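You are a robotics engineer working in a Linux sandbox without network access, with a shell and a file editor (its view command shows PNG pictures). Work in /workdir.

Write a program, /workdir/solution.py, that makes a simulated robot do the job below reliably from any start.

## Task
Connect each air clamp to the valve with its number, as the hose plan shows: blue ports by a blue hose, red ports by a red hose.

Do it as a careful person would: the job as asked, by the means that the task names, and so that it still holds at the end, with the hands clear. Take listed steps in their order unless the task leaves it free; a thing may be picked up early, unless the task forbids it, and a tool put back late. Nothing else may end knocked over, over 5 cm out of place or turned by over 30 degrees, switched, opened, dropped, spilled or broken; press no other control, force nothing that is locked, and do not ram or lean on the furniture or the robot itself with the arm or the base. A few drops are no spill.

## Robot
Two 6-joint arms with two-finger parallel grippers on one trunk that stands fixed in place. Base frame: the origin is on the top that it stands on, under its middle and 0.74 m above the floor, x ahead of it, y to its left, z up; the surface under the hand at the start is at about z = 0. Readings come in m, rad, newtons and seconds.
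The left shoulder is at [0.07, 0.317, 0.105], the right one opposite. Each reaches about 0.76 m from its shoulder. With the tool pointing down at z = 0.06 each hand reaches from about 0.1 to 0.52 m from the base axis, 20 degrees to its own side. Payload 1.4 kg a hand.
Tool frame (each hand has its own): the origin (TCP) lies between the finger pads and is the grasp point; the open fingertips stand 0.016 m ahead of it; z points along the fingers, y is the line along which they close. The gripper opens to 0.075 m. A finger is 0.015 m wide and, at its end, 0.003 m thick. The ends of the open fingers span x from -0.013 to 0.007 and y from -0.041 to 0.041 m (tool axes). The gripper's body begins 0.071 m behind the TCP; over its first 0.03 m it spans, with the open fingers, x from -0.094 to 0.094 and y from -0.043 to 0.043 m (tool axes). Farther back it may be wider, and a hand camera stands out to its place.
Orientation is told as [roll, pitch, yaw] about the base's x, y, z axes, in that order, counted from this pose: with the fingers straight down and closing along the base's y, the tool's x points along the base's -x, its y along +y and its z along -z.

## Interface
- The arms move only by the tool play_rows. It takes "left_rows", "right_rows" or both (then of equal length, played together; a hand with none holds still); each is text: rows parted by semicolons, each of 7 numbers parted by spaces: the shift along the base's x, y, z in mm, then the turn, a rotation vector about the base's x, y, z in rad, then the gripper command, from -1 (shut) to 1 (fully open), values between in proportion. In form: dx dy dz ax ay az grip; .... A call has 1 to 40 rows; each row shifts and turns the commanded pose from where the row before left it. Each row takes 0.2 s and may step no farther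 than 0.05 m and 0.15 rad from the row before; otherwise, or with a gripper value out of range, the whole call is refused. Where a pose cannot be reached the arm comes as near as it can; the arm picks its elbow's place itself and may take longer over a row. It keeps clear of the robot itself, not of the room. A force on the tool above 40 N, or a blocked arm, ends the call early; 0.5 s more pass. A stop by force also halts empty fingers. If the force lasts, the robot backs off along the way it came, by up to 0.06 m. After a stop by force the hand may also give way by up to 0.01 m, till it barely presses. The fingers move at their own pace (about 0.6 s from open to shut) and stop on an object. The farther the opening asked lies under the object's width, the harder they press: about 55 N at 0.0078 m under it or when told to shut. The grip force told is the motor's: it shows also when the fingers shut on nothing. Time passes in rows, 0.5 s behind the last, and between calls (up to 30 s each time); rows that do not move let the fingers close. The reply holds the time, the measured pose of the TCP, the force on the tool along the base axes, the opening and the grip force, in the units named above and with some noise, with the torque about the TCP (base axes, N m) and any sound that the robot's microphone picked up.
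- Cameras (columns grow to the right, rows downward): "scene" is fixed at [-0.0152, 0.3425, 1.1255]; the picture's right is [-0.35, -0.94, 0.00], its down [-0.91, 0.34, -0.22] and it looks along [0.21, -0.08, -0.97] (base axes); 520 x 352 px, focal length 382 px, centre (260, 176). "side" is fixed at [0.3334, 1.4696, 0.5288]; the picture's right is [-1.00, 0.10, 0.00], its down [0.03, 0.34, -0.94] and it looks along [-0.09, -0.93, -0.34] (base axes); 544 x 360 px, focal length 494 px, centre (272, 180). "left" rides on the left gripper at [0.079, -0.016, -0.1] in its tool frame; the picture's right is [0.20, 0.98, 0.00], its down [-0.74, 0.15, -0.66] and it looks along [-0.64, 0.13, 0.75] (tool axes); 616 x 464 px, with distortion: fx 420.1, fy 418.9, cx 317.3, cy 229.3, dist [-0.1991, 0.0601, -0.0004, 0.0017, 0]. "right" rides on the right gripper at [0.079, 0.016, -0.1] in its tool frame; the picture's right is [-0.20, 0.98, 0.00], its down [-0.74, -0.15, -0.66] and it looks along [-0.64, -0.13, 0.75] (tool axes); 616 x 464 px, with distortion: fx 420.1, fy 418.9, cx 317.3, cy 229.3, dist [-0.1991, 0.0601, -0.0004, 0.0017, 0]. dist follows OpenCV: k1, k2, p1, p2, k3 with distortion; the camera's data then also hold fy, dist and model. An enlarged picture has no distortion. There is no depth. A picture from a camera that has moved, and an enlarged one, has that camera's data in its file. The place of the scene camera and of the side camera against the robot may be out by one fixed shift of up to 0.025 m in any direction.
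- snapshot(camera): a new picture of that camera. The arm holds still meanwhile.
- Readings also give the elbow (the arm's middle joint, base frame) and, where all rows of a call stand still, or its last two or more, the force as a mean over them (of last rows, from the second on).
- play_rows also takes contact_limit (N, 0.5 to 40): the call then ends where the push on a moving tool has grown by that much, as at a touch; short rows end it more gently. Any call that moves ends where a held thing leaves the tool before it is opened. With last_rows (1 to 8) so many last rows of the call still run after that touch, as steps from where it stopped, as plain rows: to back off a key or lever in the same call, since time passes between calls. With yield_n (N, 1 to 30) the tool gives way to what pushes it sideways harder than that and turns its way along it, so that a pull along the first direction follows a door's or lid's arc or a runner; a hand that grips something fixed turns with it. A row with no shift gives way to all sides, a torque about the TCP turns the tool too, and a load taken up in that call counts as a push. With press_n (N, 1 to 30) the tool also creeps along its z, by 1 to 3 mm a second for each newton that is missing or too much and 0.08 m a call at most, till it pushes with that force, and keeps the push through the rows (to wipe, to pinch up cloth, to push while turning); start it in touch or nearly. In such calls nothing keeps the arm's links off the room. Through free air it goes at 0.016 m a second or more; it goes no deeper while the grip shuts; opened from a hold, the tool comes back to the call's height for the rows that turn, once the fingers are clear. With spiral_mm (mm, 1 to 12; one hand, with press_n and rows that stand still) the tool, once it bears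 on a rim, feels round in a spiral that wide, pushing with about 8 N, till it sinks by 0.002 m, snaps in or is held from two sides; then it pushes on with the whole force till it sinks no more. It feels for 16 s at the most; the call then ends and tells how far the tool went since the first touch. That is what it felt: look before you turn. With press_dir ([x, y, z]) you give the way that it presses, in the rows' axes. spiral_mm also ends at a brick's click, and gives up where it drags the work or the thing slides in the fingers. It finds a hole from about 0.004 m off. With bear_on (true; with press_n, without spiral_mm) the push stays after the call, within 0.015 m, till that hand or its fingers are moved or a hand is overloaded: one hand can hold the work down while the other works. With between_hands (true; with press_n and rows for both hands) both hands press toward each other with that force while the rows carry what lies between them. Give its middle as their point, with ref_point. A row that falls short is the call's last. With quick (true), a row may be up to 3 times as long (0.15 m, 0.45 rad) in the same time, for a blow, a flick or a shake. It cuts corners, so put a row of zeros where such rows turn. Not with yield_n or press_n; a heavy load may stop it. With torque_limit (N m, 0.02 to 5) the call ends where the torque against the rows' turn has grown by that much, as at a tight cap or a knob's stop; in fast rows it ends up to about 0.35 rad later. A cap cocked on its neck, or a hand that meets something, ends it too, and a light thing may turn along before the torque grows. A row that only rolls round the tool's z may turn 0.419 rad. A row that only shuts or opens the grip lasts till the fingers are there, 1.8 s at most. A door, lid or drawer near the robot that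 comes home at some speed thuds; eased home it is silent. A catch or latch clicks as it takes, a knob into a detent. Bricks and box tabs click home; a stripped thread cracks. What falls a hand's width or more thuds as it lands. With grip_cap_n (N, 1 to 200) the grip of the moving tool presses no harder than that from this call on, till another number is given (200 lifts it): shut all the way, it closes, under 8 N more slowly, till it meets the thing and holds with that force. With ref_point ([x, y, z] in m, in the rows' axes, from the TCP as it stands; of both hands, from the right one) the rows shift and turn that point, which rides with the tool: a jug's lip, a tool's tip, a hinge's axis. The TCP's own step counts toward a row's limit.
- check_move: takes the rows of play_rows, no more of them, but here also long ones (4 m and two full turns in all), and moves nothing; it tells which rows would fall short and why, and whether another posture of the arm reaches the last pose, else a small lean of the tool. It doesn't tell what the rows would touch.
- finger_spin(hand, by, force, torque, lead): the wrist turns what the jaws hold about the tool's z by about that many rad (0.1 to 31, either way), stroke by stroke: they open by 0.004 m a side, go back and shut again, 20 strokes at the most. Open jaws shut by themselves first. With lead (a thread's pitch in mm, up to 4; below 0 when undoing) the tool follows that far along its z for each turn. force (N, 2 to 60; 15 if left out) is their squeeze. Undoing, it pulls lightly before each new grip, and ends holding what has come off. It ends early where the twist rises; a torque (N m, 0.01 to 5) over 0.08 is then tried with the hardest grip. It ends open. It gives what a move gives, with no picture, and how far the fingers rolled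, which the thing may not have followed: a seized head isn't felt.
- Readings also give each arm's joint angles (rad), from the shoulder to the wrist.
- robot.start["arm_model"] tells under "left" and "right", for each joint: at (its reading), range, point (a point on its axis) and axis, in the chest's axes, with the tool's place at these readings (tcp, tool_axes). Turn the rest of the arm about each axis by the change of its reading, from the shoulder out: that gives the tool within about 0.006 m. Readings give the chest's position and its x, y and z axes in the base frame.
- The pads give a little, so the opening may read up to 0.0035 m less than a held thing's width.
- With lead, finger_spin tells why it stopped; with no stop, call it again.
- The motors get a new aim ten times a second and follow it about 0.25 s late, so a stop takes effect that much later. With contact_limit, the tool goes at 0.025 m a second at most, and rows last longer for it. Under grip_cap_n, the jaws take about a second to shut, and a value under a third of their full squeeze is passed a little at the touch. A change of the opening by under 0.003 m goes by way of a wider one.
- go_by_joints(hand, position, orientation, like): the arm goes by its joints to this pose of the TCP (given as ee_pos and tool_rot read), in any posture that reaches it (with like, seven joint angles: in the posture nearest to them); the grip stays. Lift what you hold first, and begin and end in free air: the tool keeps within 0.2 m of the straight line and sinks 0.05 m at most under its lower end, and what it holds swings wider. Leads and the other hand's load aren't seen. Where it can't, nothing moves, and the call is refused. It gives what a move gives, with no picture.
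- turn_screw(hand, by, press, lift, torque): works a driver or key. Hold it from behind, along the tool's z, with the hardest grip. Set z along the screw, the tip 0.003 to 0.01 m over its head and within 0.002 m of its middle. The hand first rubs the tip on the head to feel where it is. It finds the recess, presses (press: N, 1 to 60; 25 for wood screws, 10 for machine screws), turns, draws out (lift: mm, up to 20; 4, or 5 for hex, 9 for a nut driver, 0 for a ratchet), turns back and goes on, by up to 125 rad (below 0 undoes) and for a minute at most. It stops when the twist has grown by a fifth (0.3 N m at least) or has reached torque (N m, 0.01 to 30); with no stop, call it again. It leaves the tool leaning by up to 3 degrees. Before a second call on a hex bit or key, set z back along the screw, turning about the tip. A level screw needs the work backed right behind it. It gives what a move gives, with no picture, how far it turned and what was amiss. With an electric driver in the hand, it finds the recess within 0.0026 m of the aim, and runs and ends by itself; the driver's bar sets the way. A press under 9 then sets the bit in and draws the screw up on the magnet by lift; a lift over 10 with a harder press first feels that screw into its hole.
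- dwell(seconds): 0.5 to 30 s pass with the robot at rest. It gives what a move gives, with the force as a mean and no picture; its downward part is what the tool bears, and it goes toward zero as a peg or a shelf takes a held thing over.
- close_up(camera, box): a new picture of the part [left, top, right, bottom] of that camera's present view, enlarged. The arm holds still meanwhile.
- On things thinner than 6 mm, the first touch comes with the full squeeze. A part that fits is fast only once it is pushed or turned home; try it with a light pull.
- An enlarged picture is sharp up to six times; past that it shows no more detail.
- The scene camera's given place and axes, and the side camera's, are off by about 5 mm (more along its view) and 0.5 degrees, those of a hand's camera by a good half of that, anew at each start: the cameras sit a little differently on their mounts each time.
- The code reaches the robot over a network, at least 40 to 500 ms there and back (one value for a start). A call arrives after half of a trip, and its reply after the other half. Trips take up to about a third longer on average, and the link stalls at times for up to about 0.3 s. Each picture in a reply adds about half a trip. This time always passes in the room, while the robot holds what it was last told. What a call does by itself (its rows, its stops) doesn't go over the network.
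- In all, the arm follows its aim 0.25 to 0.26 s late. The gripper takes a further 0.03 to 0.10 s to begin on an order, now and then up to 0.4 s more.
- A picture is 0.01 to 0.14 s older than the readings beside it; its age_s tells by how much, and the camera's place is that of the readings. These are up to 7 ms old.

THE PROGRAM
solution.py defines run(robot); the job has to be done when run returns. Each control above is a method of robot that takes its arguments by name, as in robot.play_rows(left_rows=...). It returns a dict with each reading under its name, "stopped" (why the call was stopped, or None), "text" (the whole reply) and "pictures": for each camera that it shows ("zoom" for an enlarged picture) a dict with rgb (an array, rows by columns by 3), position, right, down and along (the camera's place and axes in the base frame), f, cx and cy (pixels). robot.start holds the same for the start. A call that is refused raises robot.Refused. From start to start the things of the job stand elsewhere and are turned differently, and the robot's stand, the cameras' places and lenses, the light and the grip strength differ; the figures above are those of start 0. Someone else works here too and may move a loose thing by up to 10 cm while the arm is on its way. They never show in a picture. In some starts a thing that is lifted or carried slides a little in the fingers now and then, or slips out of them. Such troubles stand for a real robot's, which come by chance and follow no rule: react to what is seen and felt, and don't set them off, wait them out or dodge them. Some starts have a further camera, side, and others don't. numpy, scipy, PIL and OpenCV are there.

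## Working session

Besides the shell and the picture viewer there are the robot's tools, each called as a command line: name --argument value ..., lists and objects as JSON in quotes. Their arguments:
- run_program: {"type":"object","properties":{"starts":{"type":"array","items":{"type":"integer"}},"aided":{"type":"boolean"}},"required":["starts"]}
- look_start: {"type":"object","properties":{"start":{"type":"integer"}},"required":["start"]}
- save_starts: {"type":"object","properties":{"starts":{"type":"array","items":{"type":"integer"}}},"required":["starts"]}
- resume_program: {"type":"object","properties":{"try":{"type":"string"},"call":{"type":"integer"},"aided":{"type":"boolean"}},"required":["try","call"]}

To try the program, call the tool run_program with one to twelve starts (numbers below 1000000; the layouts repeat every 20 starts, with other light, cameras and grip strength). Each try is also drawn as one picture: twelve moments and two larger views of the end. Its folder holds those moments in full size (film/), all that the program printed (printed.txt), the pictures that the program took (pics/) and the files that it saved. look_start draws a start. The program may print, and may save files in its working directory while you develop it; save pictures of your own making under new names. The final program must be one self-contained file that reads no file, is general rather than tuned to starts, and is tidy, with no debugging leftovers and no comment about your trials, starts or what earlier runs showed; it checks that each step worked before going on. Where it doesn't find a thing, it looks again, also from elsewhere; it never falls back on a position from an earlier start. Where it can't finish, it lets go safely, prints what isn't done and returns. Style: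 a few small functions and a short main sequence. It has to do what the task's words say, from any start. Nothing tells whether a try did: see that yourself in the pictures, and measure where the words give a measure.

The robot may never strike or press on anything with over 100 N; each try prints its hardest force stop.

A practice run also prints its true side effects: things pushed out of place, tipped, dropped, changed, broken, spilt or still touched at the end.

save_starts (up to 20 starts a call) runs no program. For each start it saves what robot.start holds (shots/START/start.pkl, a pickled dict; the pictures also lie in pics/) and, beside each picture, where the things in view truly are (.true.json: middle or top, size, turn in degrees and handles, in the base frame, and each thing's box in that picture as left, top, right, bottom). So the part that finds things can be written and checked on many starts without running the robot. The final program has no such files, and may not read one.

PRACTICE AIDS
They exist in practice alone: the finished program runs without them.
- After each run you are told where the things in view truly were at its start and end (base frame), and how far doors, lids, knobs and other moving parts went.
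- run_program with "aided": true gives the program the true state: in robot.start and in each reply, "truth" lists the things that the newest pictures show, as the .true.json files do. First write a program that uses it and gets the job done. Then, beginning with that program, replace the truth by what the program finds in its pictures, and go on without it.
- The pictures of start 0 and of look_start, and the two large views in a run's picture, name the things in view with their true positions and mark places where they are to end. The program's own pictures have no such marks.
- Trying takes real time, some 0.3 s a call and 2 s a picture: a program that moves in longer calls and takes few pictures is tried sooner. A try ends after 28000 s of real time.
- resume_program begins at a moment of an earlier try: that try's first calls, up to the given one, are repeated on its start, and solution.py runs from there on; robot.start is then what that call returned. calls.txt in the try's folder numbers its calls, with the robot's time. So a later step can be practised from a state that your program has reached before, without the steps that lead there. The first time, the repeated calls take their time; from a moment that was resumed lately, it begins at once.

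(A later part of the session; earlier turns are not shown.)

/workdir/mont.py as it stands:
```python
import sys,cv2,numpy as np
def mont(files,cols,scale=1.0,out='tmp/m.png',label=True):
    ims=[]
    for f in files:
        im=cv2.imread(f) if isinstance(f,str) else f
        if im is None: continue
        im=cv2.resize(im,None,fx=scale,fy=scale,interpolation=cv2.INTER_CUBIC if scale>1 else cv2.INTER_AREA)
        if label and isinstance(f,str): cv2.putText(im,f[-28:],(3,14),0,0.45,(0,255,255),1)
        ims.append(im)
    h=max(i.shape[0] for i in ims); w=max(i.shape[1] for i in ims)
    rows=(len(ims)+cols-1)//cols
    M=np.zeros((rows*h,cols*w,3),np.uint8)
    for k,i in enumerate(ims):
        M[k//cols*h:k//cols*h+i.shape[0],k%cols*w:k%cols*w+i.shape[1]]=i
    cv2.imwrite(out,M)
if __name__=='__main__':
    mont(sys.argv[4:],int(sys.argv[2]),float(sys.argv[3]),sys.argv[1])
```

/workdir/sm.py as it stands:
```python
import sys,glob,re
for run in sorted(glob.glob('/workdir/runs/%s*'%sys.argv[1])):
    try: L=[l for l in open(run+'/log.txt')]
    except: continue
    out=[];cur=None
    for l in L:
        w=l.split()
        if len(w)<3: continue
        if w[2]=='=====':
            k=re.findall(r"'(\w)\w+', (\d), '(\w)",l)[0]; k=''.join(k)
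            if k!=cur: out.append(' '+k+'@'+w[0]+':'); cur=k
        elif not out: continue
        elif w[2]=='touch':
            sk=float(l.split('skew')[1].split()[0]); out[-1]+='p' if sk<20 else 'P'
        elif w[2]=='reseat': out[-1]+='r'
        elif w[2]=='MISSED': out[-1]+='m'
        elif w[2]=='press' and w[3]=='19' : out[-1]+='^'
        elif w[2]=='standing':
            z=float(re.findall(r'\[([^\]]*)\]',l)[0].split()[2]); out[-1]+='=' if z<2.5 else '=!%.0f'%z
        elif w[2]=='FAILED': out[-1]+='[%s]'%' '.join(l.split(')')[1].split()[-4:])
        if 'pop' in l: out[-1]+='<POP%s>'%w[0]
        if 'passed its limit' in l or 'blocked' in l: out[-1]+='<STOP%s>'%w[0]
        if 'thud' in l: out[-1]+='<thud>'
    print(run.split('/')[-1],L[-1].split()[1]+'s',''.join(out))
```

run_program --starts '[0,2,5,8,11,15]' --aided true

```text
start 0: the program ran to its end; ended at 762 s after 594 calls; force stops 1, the hardest at 42 N; side effects: none; picture: runs/032_start0/film.png
truly, at the start (base frame, m): blue clamp hose middle [0.164, 0.512, 0.003]; blue hose plug middle [0.128, 0.403, 0.007], turned 172.0 degrees; blue hose plug middle [0.168, 0.398, 0.007], turned 172.0 degrees; red clamp hose middle [0.336, 0.607, 0.003]; red hose plug middle [0.293, 0.501, 0.007], turned 165.0 degrees; red hose plug middle [0.333, 0.493, 0.007], turned 169.0 degrees; blue clamp hose middle [0.402, 0.596, 0.003]; blue hose plug middle [0.386, 0.484, 0.007], turned 178.0 degrees; blue hose plug middle [0.424, 0.482, 0.007], turned -177.0 degrees; red clamp hose middle [0.52, 0.646, 0.003]; red hose plug middle [0.472, 0.542, 0.007], turned 165.0 degrees; red hose plug middle [0.511, 0.532, 0.007], turned 165.0 degrees; blue clamp hose middle [0.209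, -0.124, 0.003]; blue hose plug middle [0.162, -0.021, 0.007], turned 16.0 degrees; blue hose plug middle [0.2, -0.008, 0.007], turned 15.0 degrees; red clamp hose middle [0.294, -0.137, 0.003]
truly, at the end (base frame, m): blue clamp hose middle [0.164, 0.512, 0.003]; blue hose plug middle [0.128, 0.403, 0.007], turned 172.0 degrees; blue hose plug middle [0.168, 0.398, 0.007], turned 172.0 degrees; red clamp hose middle [0.46, 0.426, 0.094]; red hose plug middle [0.499, 0.346, 0.055], turned 17.0 degrees; red hose plug middle [0.365, 0.41, 0.055], turned 90.0 degrees; blue clamp hose middle [0.471, 0.353, 0.089]; blue hose plug middle [0.466, 0.347, 0.055], turned 11.0 degrees; blue hose plug middle [0.365, 0.377, 0.055], turned 95.0 degrees; red clamp hose middle [0.249, 0.485, 0.068]; red hose plug middle [0.266, 0.411, 0.056], turned 60.0 degrees; red hose plug middle [0.349, 0.465, 0.009], turned 65.0 degrees; blue clamp hose middle [0.209, -0.124, 0.003]; blue hose plug middle [0.162, -0.021, 0.007], turned 16.0 degrees; blue hose plug middle [0.2, -0.008, 0.007], turned 15.0 degrees; red clamp hose middle [0.294, -0.137, 0.003]
stopped at ('valve', 2, 'red') 5
b (-227,153,7) (-187,148,7) | r v1r:55 c1r:55 | b v1b:55 c1b:55 | r c2r:56 (-6,215,9) | b (-193,-271,7) (-155,-258,7) | r

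start 2: the program ran to its end; ended at 677 s after 482 calls; force stops 2, the hardest at 40 N; side effects: none; picture: runs/032_start2/film.png
truly, at the start (base frame, m): blue clamp hose middle [0.127, 0.608, 0.003]; blue hose plug middle [0.154, 0.497, 0.007], turned -156.0 degrees; blue hose plug middle [0.191, 0.513, 0.007], turned -156.0 degrees; red clamp hose middle [0.264, 0.616, 0.003]; red hose plug middle [0.3, 0.507, 0.007], turned -151.0 degrees; red hose plug middle [0.336, 0.527, 0.007], turned -151.0 degrees; blue clamp hose middle [0.41, 0.63, 0.003]; blue hose plug middle [0.389, 0.517, 0.007], turned 179.0 degrees; blue hose plug middle [0.429, 0.517, 0.007], turned 179.0 degrees; red clamp hose middle [0.497, 0.646, 0.003]; red hose plug middle [0.499, 0.531, 0.007], turned -169.0 degrees; red hose plug middle [0.538, 0.539, 0.007], turned -169.0 degrees; blue clamp hose middle [0.084, -0.015, 0.003]; blue hose plug middle [0.129, 0.09, 0.007], turned -34.0 degrees; blue hose plug middle [0.163, 0.068, 0.007], turned -34.0 degrees; red clamp hose middle [0.245, -0.1, 0.003]
truly, at the end (base frame, m): blue clamp hose middle [0.126, 0.608, 0.003]; blue hose plug middle [0.154, 0.497, 0.007], turned -156.0 degrees; blue hose plug middle [0.191, 0.512, 0.007], turned -154.0 degrees; red clamp hose middle [0.461, 0.425, 0.109]; red hose plug middle [0.499, 0.346, 0.055], turned 16.0 degrees; red hose plug middle [0.365, 0.41, 0.055], turned 90.0 degrees; blue clamp hose middle [0.439, 0.41, 0.125]; blue hose plug middle [0.466, 0.346, 0.056], turned 13.0 degrees; blue hose plug middle [0.365, 0.377, 0.055], turned 102.0 degrees; red clamp hose middle [0.239, 0.496, 0.034]; red hose plug middle [0.265, 0.41, 0.055], turned 78.0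 degrees; red hose plug middle [0.295, 0.484, 0.015], turned -139.0 degrees; blue clamp hose middle [0.084, -0.015, 0.003]; blue hose plug middle [0.129, 0.09, 0.007], turned -34.0 degrees; blue hose plug middle [0.163, 0.068, 0.007], turned -34.0 degrees; red clamp hose middle [0.245, -0.1, 0.003]
stopped at ('valve', 2, 'red') 5
b (-201,247,7) (-164,262,7) | r v1r:55 c1r:55 | b v1b:56 c1b:55 | r c2r:55 (-60,234,15) | b (-226,-160,7) (-192,-182,7) | r

start 5: the program ran to its end; ended at 494 s after 416 calls; force stops 0; side effects: none; picture: runs/032_start5/film.png
truly, at the start (base frame, m): blue clamp hose middle [0.11, 0.578, 0.003]; blue hose plug middle [0.154, 0.472, 0.007], turned -168.0 degrees; red clamp hose middle [0.332, 0.653, 0.003]; red hose plug middle [0.301, 0.543, 0.007], turned 172.0 degrees; red hose plug middle [0.332, 0.539, 0.007], turned 172.0 degrees; blue clamp hose middle [0.396, 0.613, 0.003]; blue hose plug middle [0.394, 0.499, 0.007], turned -175.0 degrees; blue hose plug middle [0.434, 0.505, 0.007], turned -167.0 degrees; red clamp hose middle [0.573, 0.618, 0.003]; red hose plug middle [0.518, 0.517, 0.007], turned 161.0 degrees; red hose plug middle [0.556, 0.504, 0.007], turned 161.0 degrees; blue clamp hose middle [0.168, -0.036, 0.003]; blue hose plug middle [0.11, 0.063, 0.007], turned 20.0 degrees; blue hose plug middle [0.148, 0.076, 0.007], turned 20.0 degrees; red clamp hose middle [0.261, -0.103, 0.003]; red hose plug middle [0.265, 0.012, 0.007], turned -12.0 degrees
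truly, at the end (base frame, m): blue clamp hose middle [0.11, 0.578, 0.003]; blue hose plug middle [0.154, 0.472, 0.007], turned -168.0 degrees; red clamp hose middle [0.451, 0.423, 0.12]; red hose plug middle [0.498, 0.346, 0.055], turned 15.0 degrees; red hose plug middle [0.365, 0.41, 0.055], turned 91.0 degrees; blue clamp hose middle [0.47, 0.352, 0.089]; blue hose plug middle [0.466, 0.346, 0.055], turned 10.0 degrees; blue hose plug middle [0.365, 0.377, 0.055], turned 99.0 degrees; red clamp hose middle [0.3, 0.486, 0.049]; red hose plug middle [0.435, 0.465, 0.007], turned 81.0 degrees; red hose plug middle [0.265, 0.41, 0.056], turned 99.0 degrees; blue clamp hose middle [0.168, -0.036, 0.003]; blue hose plug middle [0.11, 0.063, 0.007], turned 20.0 degrees; blue hose plug middle [0.148, 0.076, 0.007], turned 20.0 degrees; red clamp hose middle [0.261, -0.103, 0.003]; red hose plug middle [0.265, 0.012, 0.007], turned -12.0 degrees
stopped at ('valve', 2, 'red') 5
b (-201,222,7) | r v1r:55 c1r:55 | b v1b:55 c1b:55 | r (80,215,7) c2r:56 | b (-245,-187,7) (-207,-174,7) | r (-90,-238,7)

start 8: the program ran to its end; ended at 501 s after 410 calls; force stops 3, the hardest at 49 N; side effects: none; picture: runs/032_start8/film.png
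truly, at the start (base frame, m): blue clamp hose middle [0.273, 0.594, 0.003]; blue hose plug middle [0.195, 0.509, 0.007], turned 149.0 degrees; blue hose plug middle [0.229, 0.488, 0.007], turned 147.0 degrees; red clamp hose middle [0.304, 0.635, 0.005]; red hose plug middle [0.3, 0.516, 0.007], turned -174.0 degrees; red hose plug middle [0.352, 0.534, 0.007], turned -170.0 degrees; blue clamp hose middle [0.418, 0.603, 0.003]; blue hose plug middle [0.398, 0.49, 0.007], turned 180.0 degrees; blue hose plug middle [0.438, 0.49, 0.007], turned 180.0 degrees; red clamp hose middle [0.566, 0.632, 0.003]; red hose plug middle [0.533, 0.522, 0.007], turned 174.0 degrees; red hose plug middle [0.573, 0.517, 0.007], turned 174.0 degrees; blue clamp hose middle [0.202, -0.119, 0.003]; blue hose plug middle [0.177, -0.007, 0.007], turned 3.0 degrees; blue hose plug middle [0.217, -0.006, 0.007], turned 3.0 degrees; red clamp hose middle [0.32, -0.1, 0.003]
truly, at the end (base frame, m): blue clamp hose middle [0.273, 0.594, 0.003]; blue hose plug middle [0.195, 0.51, 0.007], turned 149.0 degrees; blue hose plug middle [0.229, 0.488, 0.007], turned 147.0 degrees; red clamp hose middle [0.459, 0.425, 0.099]; red hose plug middle [0.499, 0.346, 0.055], turned 14.0 degrees; red hose plug middle [0.365, 0.41, 0.055], turned 90.0 degrees; blue clamp hose middle [0.449, 0.413, 0.102]; blue hose plug middle [0.466, 0.346, 0.055], turned 11.0 degrees; blue hose plug middle [0.365, 0.377, 0.055], turned 82.0 degrees; red clamp hose middle [0.242, 0.496, 0.022]; red hose plug middle [0.287, 0.41, 0.051], turned 71.0 degrees; red hose plug middle [0.351, 0.456, 0.007], turned 51.0 degrees; blue clamp hose middle [0.202, -0.119, 0.003]; blue hose plug middle [0.177, -0.007, 0.007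], turned 3.0 degrees; blue hose plug middle [0.217, -0.006, 0.007], turned 3.0 degrees; red clamp hose middle [0.32, -0.1, 0.003]
stopped at ('clamp', 2, 'red') 4
b (-160,260,7) (-126,238,7) | r v1r:55 c1r:55 | b v1b:55 c1b:55 | r (-68,160,51) (-4,206,7) | b (-178,-257,7) (-138,-256,7) | r

start 11: the program ran to its end; ended at 588 s after 467 calls; force stops 0; side effects: none; picture: runs/032_start11/film.png
truly, at the start (base frame, m): blue clamp hose middle [0.139, 0.59, 0.003]; blue hose plug middle [0.174, 0.481, 0.007], turned -152.0 degrees; blue hose plug middle [0.21, 0.499, 0.007], turned -152.0 degrees; red clamp hose middle [0.304, 0.649, 0.003]; red hose plug middle [0.286, 0.536, 0.007], turned -179.0 degrees; red hose plug middle [0.326, 0.536, 0.007], turned -179.0 degrees; blue clamp hose middle [0.369, 0.631, 0.003]; blue hose plug middle [0.373, 0.516, 0.007], turned -167.0 degrees; blue hose plug middle [0.412, 0.525, 0.007], turned -167.0 degrees; red clamp hose middle [0.516, 0.628, 0.003]; red hose plug middle [0.516, 0.513, 0.007], turned -170.0 degrees; red hose plug middle [0.555, 0.52, 0.007], turned -170.0 degrees; blue clamp hose middle [0.145, -0.051, 0.003]; blue hose plug middle [0.089, 0.049, 0.007], turned 19.0 degrees; blue hose plug middle [0.126, 0.062, 0.007], turned 19.0 degrees; red clamp hose middle [0.256, -0.102, 0.003]
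truly, at the end (base frame, m): blue clamp hose middle [0.139, 0.59, 0.003]; blue hose plug middle [0.174, 0.481, 0.007], turned -152.0 degrees; blue hose plug middle [0.21, 0.499, 0.007], turned -152.0 degrees; red clamp hose middle [0.46, 0.425, 0.09]; red hose plug middle [0.499, 0.346, 0.055], turned 16.0 degrees; red hose plug middle [0.365, 0.41, 0.055], turned 88.0 degrees; blue clamp hose middle [0.445, 0.347, 0.07]; blue hose plug middle [0.466, 0.347, 0.055], turned 99.0 degrees; blue hose plug middle [0.365, 0.377, 0.056], turned 86.0 degrees; red clamp hose middle [0.256, 0.487, 0.05]; red hose plug middle [0.38, 0.475, 0.007], turned 85.0 degrees; red hose plug middle [0.265, 0.411, 0.055], turned 99.0 degrees; blue clamp hose middle [0.145, -0.051, 0.003]; blue hose plug middle [0.089, 0.049, 0.007], turned 19.0 degrees; blue hose plug middle [0.126, 0.062, 0.007], turned 19.0 degrees; red clamp hose middle [0.256, -0.102, 0.003]
stopped at ('valve', 2, 'red') 5
b (-181,231,7) (-145,249,7) | r v1r:55 c1r:55 | b v1b:55 c1b:56 | r (25,225,7) c2r:55 | b (-266,-201,7) (-229,-188,7) | r

start 15: the program ran to its end; ended at 1421 s after 1024 calls; force stops 0; side effects: none; picture: runs/032_start15/film.png
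truly, at the start (base frame, m): blue clamp hose middle [0.247, 0.643, 0.003]; blue hose plug middle [0.196, 0.541, 0.007], turned 164.0 degrees; blue hose plug middle [0.235, 0.529, 0.007], turned 164.0 degrees; red clamp hose middle [0.324, 0.629, 0.003]; red hose plug middle [0.307, 0.516, 0.007], turned -179.0 degrees; red hose plug middle [0.347, 0.517, 0.007], turned -179.0 degrees; blue clamp hose middle [0.39, 0.609, 0.003]; blue hose plug middle [0.388, 0.494, 0.007], turned -171.0 degrees; blue hose plug middle [0.427, 0.501, 0.007], turned -171.0 degrees; red clamp hose middle [0.469, 0.634, 0.003]; red hose plug middle [0.497, 0.523, 0.007], turned -156.0 degrees; red hose plug middle [0.533, 0.539, 0.007], turned -156.0 degrees; blue clamp hose middle [0.191, -0.051, 0.003]; blue hose plug middle [0.123, 0.041, 0.007], turned 26.0 degrees; blue hose plug middle [0.159, 0.059, 0.007], turned 26.0 degrees; red clamp hose middle [0.402, -0.139, 0.004]
truly, at the end (base frame, m): blue clamp hose middle [0.369, 0.302, 0.076]; blue hose plug middle [0.466, 0.282, 0.056], turned -19.0 degrees; blue hose plug middle [0.265, 0.377, 0.055], turned 71.0 degrees; red clamp hose middle [0.46, 0.425, 0.099]; red hose plug middle [0.499, 0.346, 0.055], turned 18.0 degrees; red hose plug middle [0.365, 0.41, 0.055], turned 90.0 degrees; blue clamp hose middle [0.455, 0.323, 0.087]; blue hose plug middle [0.466, 0.346, 0.055], turned 8.0 degrees; blue hose plug middle [0.365, 0.377, 0.055], turned 86.0 degrees; red clamp hose middle [0.371, 0.312, 0.078]; red hose plug middle [0.498, 0.282, 0.055], turned -84.0 degrees; red hose plug middle [0.265, 0.41, 0.055], turned 68.0 degrees; blue clamp hose middle [0.191, -0.051, 0.003]; blue hose plug middle [0.123, 0.041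, 0.007], turned 26.0 degrees; blue hose plug middle [0.159, 0.059, 0.007], turned 26.0 degrees; red clamp hose middle [0.336, -0.005, 0.01]
stopped at ('clamp', 4, 'red') 8
b v2b:56 c2b:55 | r v1r:55 c1r:55 | b v1b:55 c1b:55 | r v2r:55 c2r:55 | b (-232,-209,7) (-196,-191,7) | r
```

```bash
cd /workdir; python3 sm.py 032; python3 mont.py tmp/m.png 3 0.8 $(for s in 0 2 5 8 11 15; do ls runs/032_start$s/dbg/*_top.jpg | tail -1; done)
```

```text
032_start0 759.8s  c1r@12:[is out of reach][is out of reach][is out of reach][is out of reach]p^^^^^m<POP118><POP130>= v1r@135:p<POP166>= c1b@175:p<POP200>= v1b@205:p[down beside the plug]pr<POP262>= c2r@271:prrr[close on the plug][not where it was]prrrr[well between the fingers]pm<POP404>mmm<POP446>m<POP460>^<POP462>^<POP464>^<POP466>^<POP468>^<POP470><STOP471>= v2r@475:[plug was not found][plug was not found][plug was not found][plug was not found][plug was not found]
032_start11 586.4s  c1r@12:pm= v1r@56:p= c1b@90:p^^= v1b@127:prm[plug held like this]p[down beside the plug]p[down beside the plug]prrrr[well between the fingers]p^= c2r@283:p[close on the plug]p^^^^^m= v2r@348:[plug was not found][plug was not found][plug was not found][plug was not found][plug was not found]
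032_start15 1418.7s  c1r@12:p^^^^^m<POP53><POP64>= v1r@69:p<POP96>= c1b@105:p<POP132>^<POP134>^<POP136>^<POP138>^<POP140>^<POP142>m<POP144><POP155>= v1b@160:prr<POP197>^<POP199>^<POP201>^<POP203>^<POP205>^<POP207>m<POP222>^<POP224>^<POP226>^<POP228>^<POP230>^<POP232>mmm<POP268>^<POP270>^<POP272>^<POP274>^<POP276>^<POP278>m<POP292>^<POP294>^<POP296>^<POP298>^<POP300>^<POP302>mm<POP326>^<POP328>^<POP330>^<POP332>^<POP334>^<POP336>m[did not click in]p<POP373>^<POP375>^<POP377>^<POP379>^<POP381>^<POP383>m<POP396>^<POP398>^<POP400>^<POP402>^<POP404>^<POP406>mmm<POP442>^<POP444>^<POP446>^<POP448>^<POP450>^<POP452>m<POP465>^<POP467>^<POP469>^<POP471>^<POP473>^<POP475>mmm[did not click in]p<POP537>^<POP539>^<POP541>^<POP543>^<POP545>^<POP547>m<POP563>= c2r@572:pr<POP604>^<POP606>^<POP608>^<POP610>= v2r@615:Pr<POP647>^<POP649>= c2b@658:p<POP685>= v2b@690:p<POP714>^<POP716>^<POP718>^<POP720>^<POP722>^<POP724>= c4r@733:prm[plug held like this]prrr[close on the plug]prrrr[well between the fingers]prrrr[well between the fingers]prrrr[well between the fingers]
032_start2 674.8s  c1r@18:p= v1r@47:p^= c1b@86:pm= v1b@136:p^^= c2r@173:p<STOP187>[down beside the plug]<STOP191>prr[close on the plug]p= v2r@255:[not where it was]prm^^^^^m[plug held like this]prrrr[well between the fingers]prrrr[well between the fingers]prrrr[well between the fingers]
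032_start5 492.4s  c1r@12:pr= v1r@47:pm= c1b@92:p= v1b@122:p[down beside the plug]pr= c2r@185:pr[close on the plug]p^^^^^m^^^^^m^^^^= v2r@297:[plug was not found][plug was not found][plug was not found][plug was not found][plug was not found]
032_start8 500.5s  c1r@12:p= v1r@40:p^= c1b@77:p= v1b@107:<STOP114><STOP115><STOP116>p[down beside the plug]p[down beside the plug]pr= c2r@180:prr[close on the plug]pmmmmmmmm[did not click in][plug was not found][plug was not found][plug was not found]
```

View /workdir/tmp/m.png

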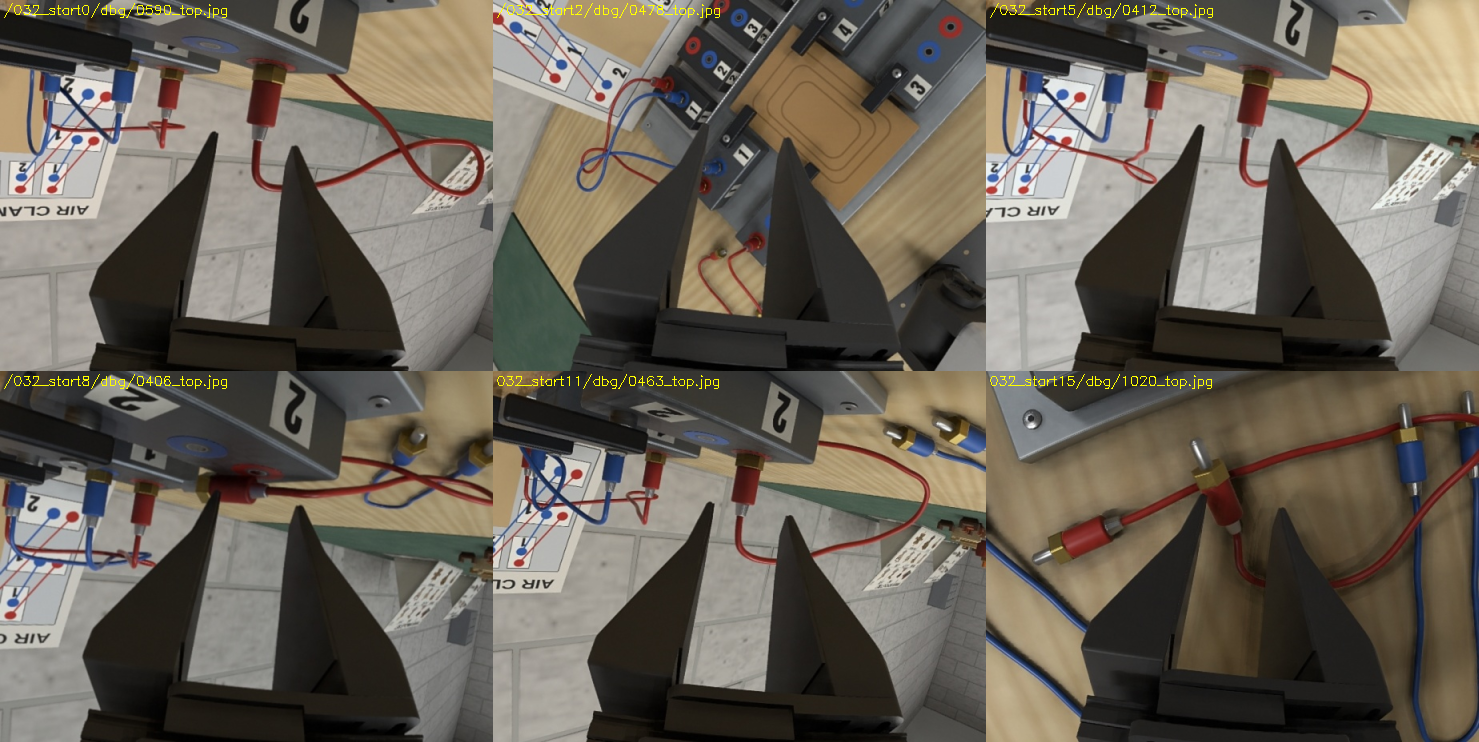

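```bash
cd /workdir && sed -i "s/if 'pop' in l:/if 'heard: ' in l and 'pop' in l:/" sm.py && python3 sm.py 032 | cut -c1-700; awk '$1>=12 && $1<=30' runs/032_start0/log.txt | cut -c1-150; awk '$1>=292 && $1<=302' runs/032_start5/log.txt | cut -c1-150
```

```text
032_start0 759.8s  c1r@12:[is out of reach][is out of reach][is out of reach][is out of reach]p^^^^^m<POP118>= v1r@135:p= c1b@175:p= v1b@205:p[down beside the plug]pr= c2r@271:prrr[close on the plug][not where it was]prrrr[well between the fingers]pmmmmm^^^^^<STOP471>= v2r@475:[plug was not found][plug was not found][plug was not found][plug was not found][plug was not found]
032_start11 586.4s  c1r@12:pm= v1r@56:p= c1b@90:p^^= v1b@127:prm[plug held like this]p[down beside the plug]p[down beside the plug]prrrr[well between the fingers]p^= c2r@283:p[close on the plug]p^^^^^m= v2r@348:[plug was not found][plug was not found][plug was not found][plug was not found][plug was not found]
032_start15 1418.7s  c1r@12:p^^^^^m<POP53>= v1r@69:p= c1b@105:p^^^^^m<POP144>= v1b@160:prr^^^^^m^^^^^mmm^^^^^m^^^^^mm^^^^^m[did not click in]p^^^^^m^^^^^mmm^^^^^m^^^^^mmm[did not click in]p^^^^^m= c2r@572:pr^^^= v2r@615:Pr^= c2b@658:p= v2b@690:p^^^^^= c4r@733:prm[plug held like this]prrr[close on the plug]prrrr[well between the fingers]prrrr[well between the fingers]prrrr[well between the fingers]
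032_start2 674.8s  c1r@18:p= v1r@47:p^= c1b@86:pm= v1b@136:p^^= c2r@173:p<STOP187>[down beside the plug]<STOP191>prr[close on the plug]p= v2r@255:[not where it was]prm^^^^^m[plug held like this]prrrr[well between the fingers]prrrr[well between the fingers]prrrr[well between the fingers]
032_start5 492.4s  c1r@12:pr= v1r@47:pm= c1b@92:p= v1b@122:p[down beside the plug]pr= c2r@185:pr[close on the plug]p^^^^^m^^^^^m^^^^= v2r@297:[plug was not found][plug was not found][plug was not found][plug was not found][plug was not found]
032_start8 500.5s  c1r@12:p= v1r@40:p^= c1b@77:p= v1b@107:<STOP114><STOP115><STOP116>p[down beside the plug]p[down beside the plug]pr= c2r@180:prr[close on the plug]pmmmmmmmm[did not click in][plug was not found][plug was not found][plug was not found]
  12   26.7 errors [ 0.   -0.28  0.58 -1.75  1.08 -1.32  0.08 -0.49 -0.04] [  3.9  -0.3   0.8 361.2 252.5  -1.4  -1.7] rms 0.74 [13, 6, 6, 8, 8, 8]
  12   26.7 gain [1.04 1.   1.  ] [40.4 39.5 36.4]
  12   26.7 ===== ('clamp', 1, 'red')
  13   30.0    . 1 p [ -70.5 -104.1  160.5] h90 b9 F [0.5, -0.3, 0.6] M [-0.02, 0.02, 0.0] w74.9 g0   
  14   36.9    . 31 p [ 65.  261.7 219.5] h314 b28 F [-1.5, -1.9, -1.6] M [0.03, 0.01, -0.01] w74.9 g0   
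  15   36.9 survey b(69,243,8)-84 b(31,245,8)-89 r(158,294,8)-86 r(119,303,8)-98
  16   40.1    . 5 p [-37.3 247.3 215.9] h330 b29 F [0.6, 2.6, 0.9] M [0.03, 0.06, -0.03] w74.9 g0   
  17   40.1 survey b(69,243,8)-84 b(31,245,8)-89 r(158,294,8)-86 r(119,303,8)-98 r(-22,254,8)-101 r(-61,262,8)-105
  18   44.7    . 13 p [-16.7 265.  111. ] h269 b20 F [-1.0, 0.5, -0.4] M [-0.03, -0.02, 0.0] w39.9 g0   left hand out of reach, approached as far as t
  19   44.7 lying [-24.1 248.7   7.9] [-0.19 -0.98 -0.05] 0.84 TRUE [0.333, 0.493, 0.007] yaw 169.0 tilt 90 | true-mine [-3.23 -1.86  0.85] mine -191/
  20   47.8    . 8 p [-19.8 259.8 119.8] h263 b16 F [-1.1, -1.9, -1.6] M [0.01, -0.04, -0.01] w39.9 g0   left hand out of reach, approached as far as 
  21   47.8 lying [-24.2 248.4   8.2] [-0.18 -0.98 -0.02] 0.83 TRUE [0.333, 0.493, 0.007] yaw 169.0 tilt 90 | true-mine [-3.23 -1.56  0.38] mine -191/
  22   50.5    . 7 p [-18.9 261.2 145.1] h263 b13 F [-0.4, 0.7, 1.1] M [-0.02, -0.05, 0.02] w39.9 g0   left hand out of reach, approached as far as th
  23   50.5 lying [-23.3 250.2   7.5] [-0.17 -0.99 -0.02] 0.81 TRUE [0.333, 0.493, 0.007] yaw 169.0 tilt 90 | true-mine [-4.23 -3.28  1.11] mine -190/
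  24   53.3    . 7 p [-19.6 262.4 119.5] h265 b17 F [-0.8, -1.4, 0.3] M [-0.01, -0.02, -0.01] w39.9 g0   left hand out of reach, approached as far as 
  25   53.3 lying [-24.1 248.6   9.1] [-0.19 -0.98 -0.02] 0.86 TRUE [0.333, 0.493, 0.007] yaw 169.0 tilt 90 | true-mine [-3.27 -1.69 -0.51] mine -191/
  25   53.3 FAILED ('clamp', 1, 'red') the plug is out of reach
  28   55.7    . 1 p [-19.6 261.7 119.1] h265 b17 F [-0.1, -0.5, 1.2] M [-0.05, 0.0, 0.01] w30.0 g0   
  29   56.6    . 2 p [-19.9 261.6 119.3] h265 b17 F [-0.3, -0.8, -0.6] M [-0.04, -0.02, 0.0] w30.0 g0   left hand out of reach, approached as far as t
  29   56.6 ===== ('clamp', 1, 'red')
  30   57.7    . 1 p [-19.8 261.6 118.6] h265 b17 F [2.9, 1.5, 0.6] M [-0.02, -0.01, -0.02] w74.7 g0   
 292  381.8 press 19 1 -3 [  4.8   0.1 -18.9] {'snap'} [-92.  162.3  55.6] tilt 9
 293  383.4    . 4 p [-97.1 156.9  69.2] h220 b-59 F [-14.0, -8.8, 16.3] M [-0.09, 0.1, 0.05] w12.1 g57   
 294  385.7    . 1 p [-96.9 157.1  70.2] h220 b-59 F [0.5, -0.4, -0.3] M [-0.01, 0.0, 0.01] w26.3 g0   
 295  387.1    . 4 p [-122.1  125.    87.9] h219 b-59 F [-0.1, 0.9, -0.8] M [-0.03, 0.01, -0.04] w26.3 g0   left hand out of reach, approached as far 
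 297  387.1 standing ('clamp', 2, 'red') [ 0.52 -0.62  0.67] 0.60 [-93.9 160.3  55.6] tilt 1
 297  387.1 ===== ('valve', 2, 'red')
 298  389.1    . 1 p [-121.7  124.7   88.2] h219 b-59 F [-1.7, -0.2, -1.3] M [0.03, 0.0, -0.03] w75.0 g0   
 299  390.0    . 25 p [-121.7  124.7   88.2] h219 b-59 F [-0.7, 1.0, -1.2] M [0.02, -0.01, -0.03] w75.0 g0   left hand out of reach, approached as far
 300  390.0 survey 
 301  391.9    . 22 p [-121.7  124.7   88.4] h219 b-59 F [-0.3, 0.5, -1.7] M [0.01, -0.02, 0.01] w75.0 g0   left hand out of reach, approached as far 
 302  391.9 survey 
```

```bash
cd /workdir && awk '$1>=28 && $1<=66' runs/032_start15/log.txt | cut -c1-150 | sed 's/w1[34].[0-9] g[0-9]*//'
```

```text
  28   61.0    . 16 p [ -9.5 123.8 122.6] h240 b-55 F [0.4, 0.7, 0.5] M [-0.01, 0.05, -0.06]    
  29   62.7    . 5 p [  4.  154.9 100.9] h240 b-56 F [0.3, -0.7, 1.2] M [-0.02, 0.04, 0.02]    
  30   63.7    . 1 p [  5.9 155.2  95.8] h240 b-55 F [-0.9, 0.2, -0.1] M [0.0, 0.0, 0.0]    
  31   64.7    . 1 p [  9.1 155.2  98.1] h240 b-55 F [-0.7, -0.2, -0.8] M [0.02, -0.01, 0.02]    
  32   65.7    . 1 p [  8.  154.7  98.5] h240 b-55 F [1.1, 0.0, 0.4] M [-0.03, 0.0, 0.0]    
  33   65.7 held [ 2.6  0.4 14.5] phi 63 was 63 support 0.92 TRUE [0.37, 0.411, 0.082] yaw 91.0 tilt 8 | true-mine [-0.18  1.63  3.48] mine -209/8
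  33   65.7 ring ('clamp', 1, 'red') h-120 b-55 [-2.6   1.67 -0.31] 0.91
  34   67.8    . 2 p [  2.9 155.3  88.9] h240 b-55 F [1.2, -1.5, -0.9] M [0.0, 0.03, 0.01]    
  35   68.8    . 1 p [  4.6 154.6  88.4] h240 b-55 F [0.6, 0.1, 0.5] M [-0.02, 0.01, 0.0]    
  35   68.8 before [ 0.04 -0.73  4.55]
  36   70.2    . 3 p [  3.7 155.9  81.9] h240 b-55 F [1.8, 0.6, 1.6] M [-0.02, -0.02, -0.07]    
  36   70.2 near [-0.63  0.7  -2.03]
  37   72.2    . 6 p [  3.8 156.2  79.1] h240 b-55 F [-0.1, 0.3, 3.8] M [0.05, -0.08, 0.02]    
  37   72.2 caught [-0.96  0.71 -4.8 ]
  38   73.6    . 3 p [  3.8 155.2  75.3] h240 b-54 F [-1.8, -1.5, 11.0] M [0.01, -0.06, -0.05]    
  39   73.6 press 9 [-0.07  0.26 -8.59] [  9.2 166.8  64.1] tilt 8
  40   75.7    . 5 p [  0.9 155.1  65.1] h240 b-54 F [-4.0, -7.0, 21.4] M [0.03, -0.08, -0.01]    
  41   75.7 press 15 0 0 [  1.5   2.7 -18.8] set() [  8.2 165.7  59.1] tilt 7
  42   77.5    . 3 p [ -1.3 154.3  62.1] h240 b-54 F [-2.0, -3.9, 21.8] M [0.19, -0.15, -0.07]    
  43   77.5 press 19 0 0 [  3.2   4.2 -21.8] set() [  8.2 165.7  58.1] tilt 7
  44   78.9    . 1 p [ -0.5 155.6  62.8] h240 b-50 F [-3.8, -6.1, 22.8] M [0.44, -0.29, 0.03]    
  45   78.9 press 19 4 0 [  1.7   4.2 -21.1] set() [  8.2 166.7  58.1] tilt 9
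  46   80.3    . 1 p [ -2.4 155.   61.9] h240 b-53 F [-5.9, -7.6, 26.5] M [0.12, -0.03, -0.03]    
  47   80.3 press 19 1 3 [  3.2   5.5 -22. ] set() [  7.2 165.7  58.1] tilt 7
  48   81.6    . 1 p [ -0.1 153.6  62.3] h240 b-53 F [-2.6, -6.5, 20.9] M [0.2, -0.37, 0.06]    
  49   81.6 press 19 1 -3 [  3.3   2.9 -21.6] set() [  9.3 164.8  58.1] tilt 7
  50   83.2    . 2 p [ -1.7 152.2  61.6] h240 b-57 F [-3.5, -4.1, 22.7] M [0.13, -0.09, -0.01]    
  51   83.2 press 19 -3 0 [  5.3   3.5 -22.3] set() [  7.3 164.7  58.1] tilt 3
  52   84.8    . 2 p [  2.1 153.3  69.5] h240 b-58 F [-0.2, -0.7, 2.4] M [0.07, -0.11, 0.04]    
  52   84.8 MISSED
  53   86.1    . 3 p [ -1.9 148.9  85.8] h240 b-56 F [-0.5, 0.1, -1.2] M [-0.04, -0.07, 0.0]    heard: pop
  54   86.1 held [ 2.3  0.3 14.8] phi 55 was 63 support 0.82 TRUE [0.361, 0.408, 0.07] yaw 90.0 tilt 2 | true-mine [0.13 2.8  3.95] mine 22/2
  55   88.3    . 2 p [  5.4 155.1 101.1] h240 b-50 F [-1.7, 0.2, -1.0] M [0.02, -0.01, 0.01]    
  56   89.3    . 1 p [  6.3 153.3  98.7] h240 b-50 F [-1.3, 0.6, -1.4] M [0.03, 0.0, 0.02]    
  57   89.3 held [ 2.3  0.2 14.9] phi 56 was 55 support 0.92 TRUE [0.368, 0.411, 0.082] yaw 90.0 tilt 5 | true-mine [-0.33  3.31  4.28] mine -215/6
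  57   89.3 ring ('clamp', 1, 'red') h-120 b-50 [-2.38  0.84 -0.37] 0.91
  58   91.3    . 1 p [  3.9 154.4  89.9] h240 b-50 F [1.5, 0.2, 0.6] M [-0.03, 0.04, 0.01]    
  58   91.3 before [-0.88  0.33  5.03]
  59   92.6    . 3 p [  3.3 155.   83.5] h240 b-50 F [1.7, -0.2, 0.4] M [0.01, 0.01, 0.02]    
  59   92.6 near [-1.1   1.13 -1.41]
  60   94.4    . 5 p [  3.  154.4  80. ] h240 b-50 F [2.2, -0.3, 4.0] M [0.0, -0.03, -0.01]    
  60   94.4 caught [-0.4   1.12 -4.89]
  61   95.8    . 3 p [  2.6 153.8  74.6] h240 b-50 F [-1.5, -2.6, 10.8] M [0.03, -0.04, -0.02]    
  62   95.8 press 9 [  0.3   1.1 -10.3] [  8.2 165.7  63.1] tilt 5
  63   98.0    . 5 p [ -0.3 153.1  65.2] h239 b-50 F [-1.9, -2.7, 17.0] M [0.08, -0.2, -0.05]    heard: snap
  64   98.0 press 15 0 0 [  2.3   3.4 -19.7] {'snap', 'pop'} [  7.3 164.7  58.1] tilt 4
  65   99.6    . 2 p [  2.7 154.7  71.2] h240 b-50 F [-1.3, -0.8, 3.4] M [0.13, -0.15, -0.04]    
  66  100.8    . 1 p [ -2.2 151.7  66.8] h239 b-49 F [-1.1, -0.6, 0.4] M [0.02, 0.0, -0.01] w26.3 g0   
```

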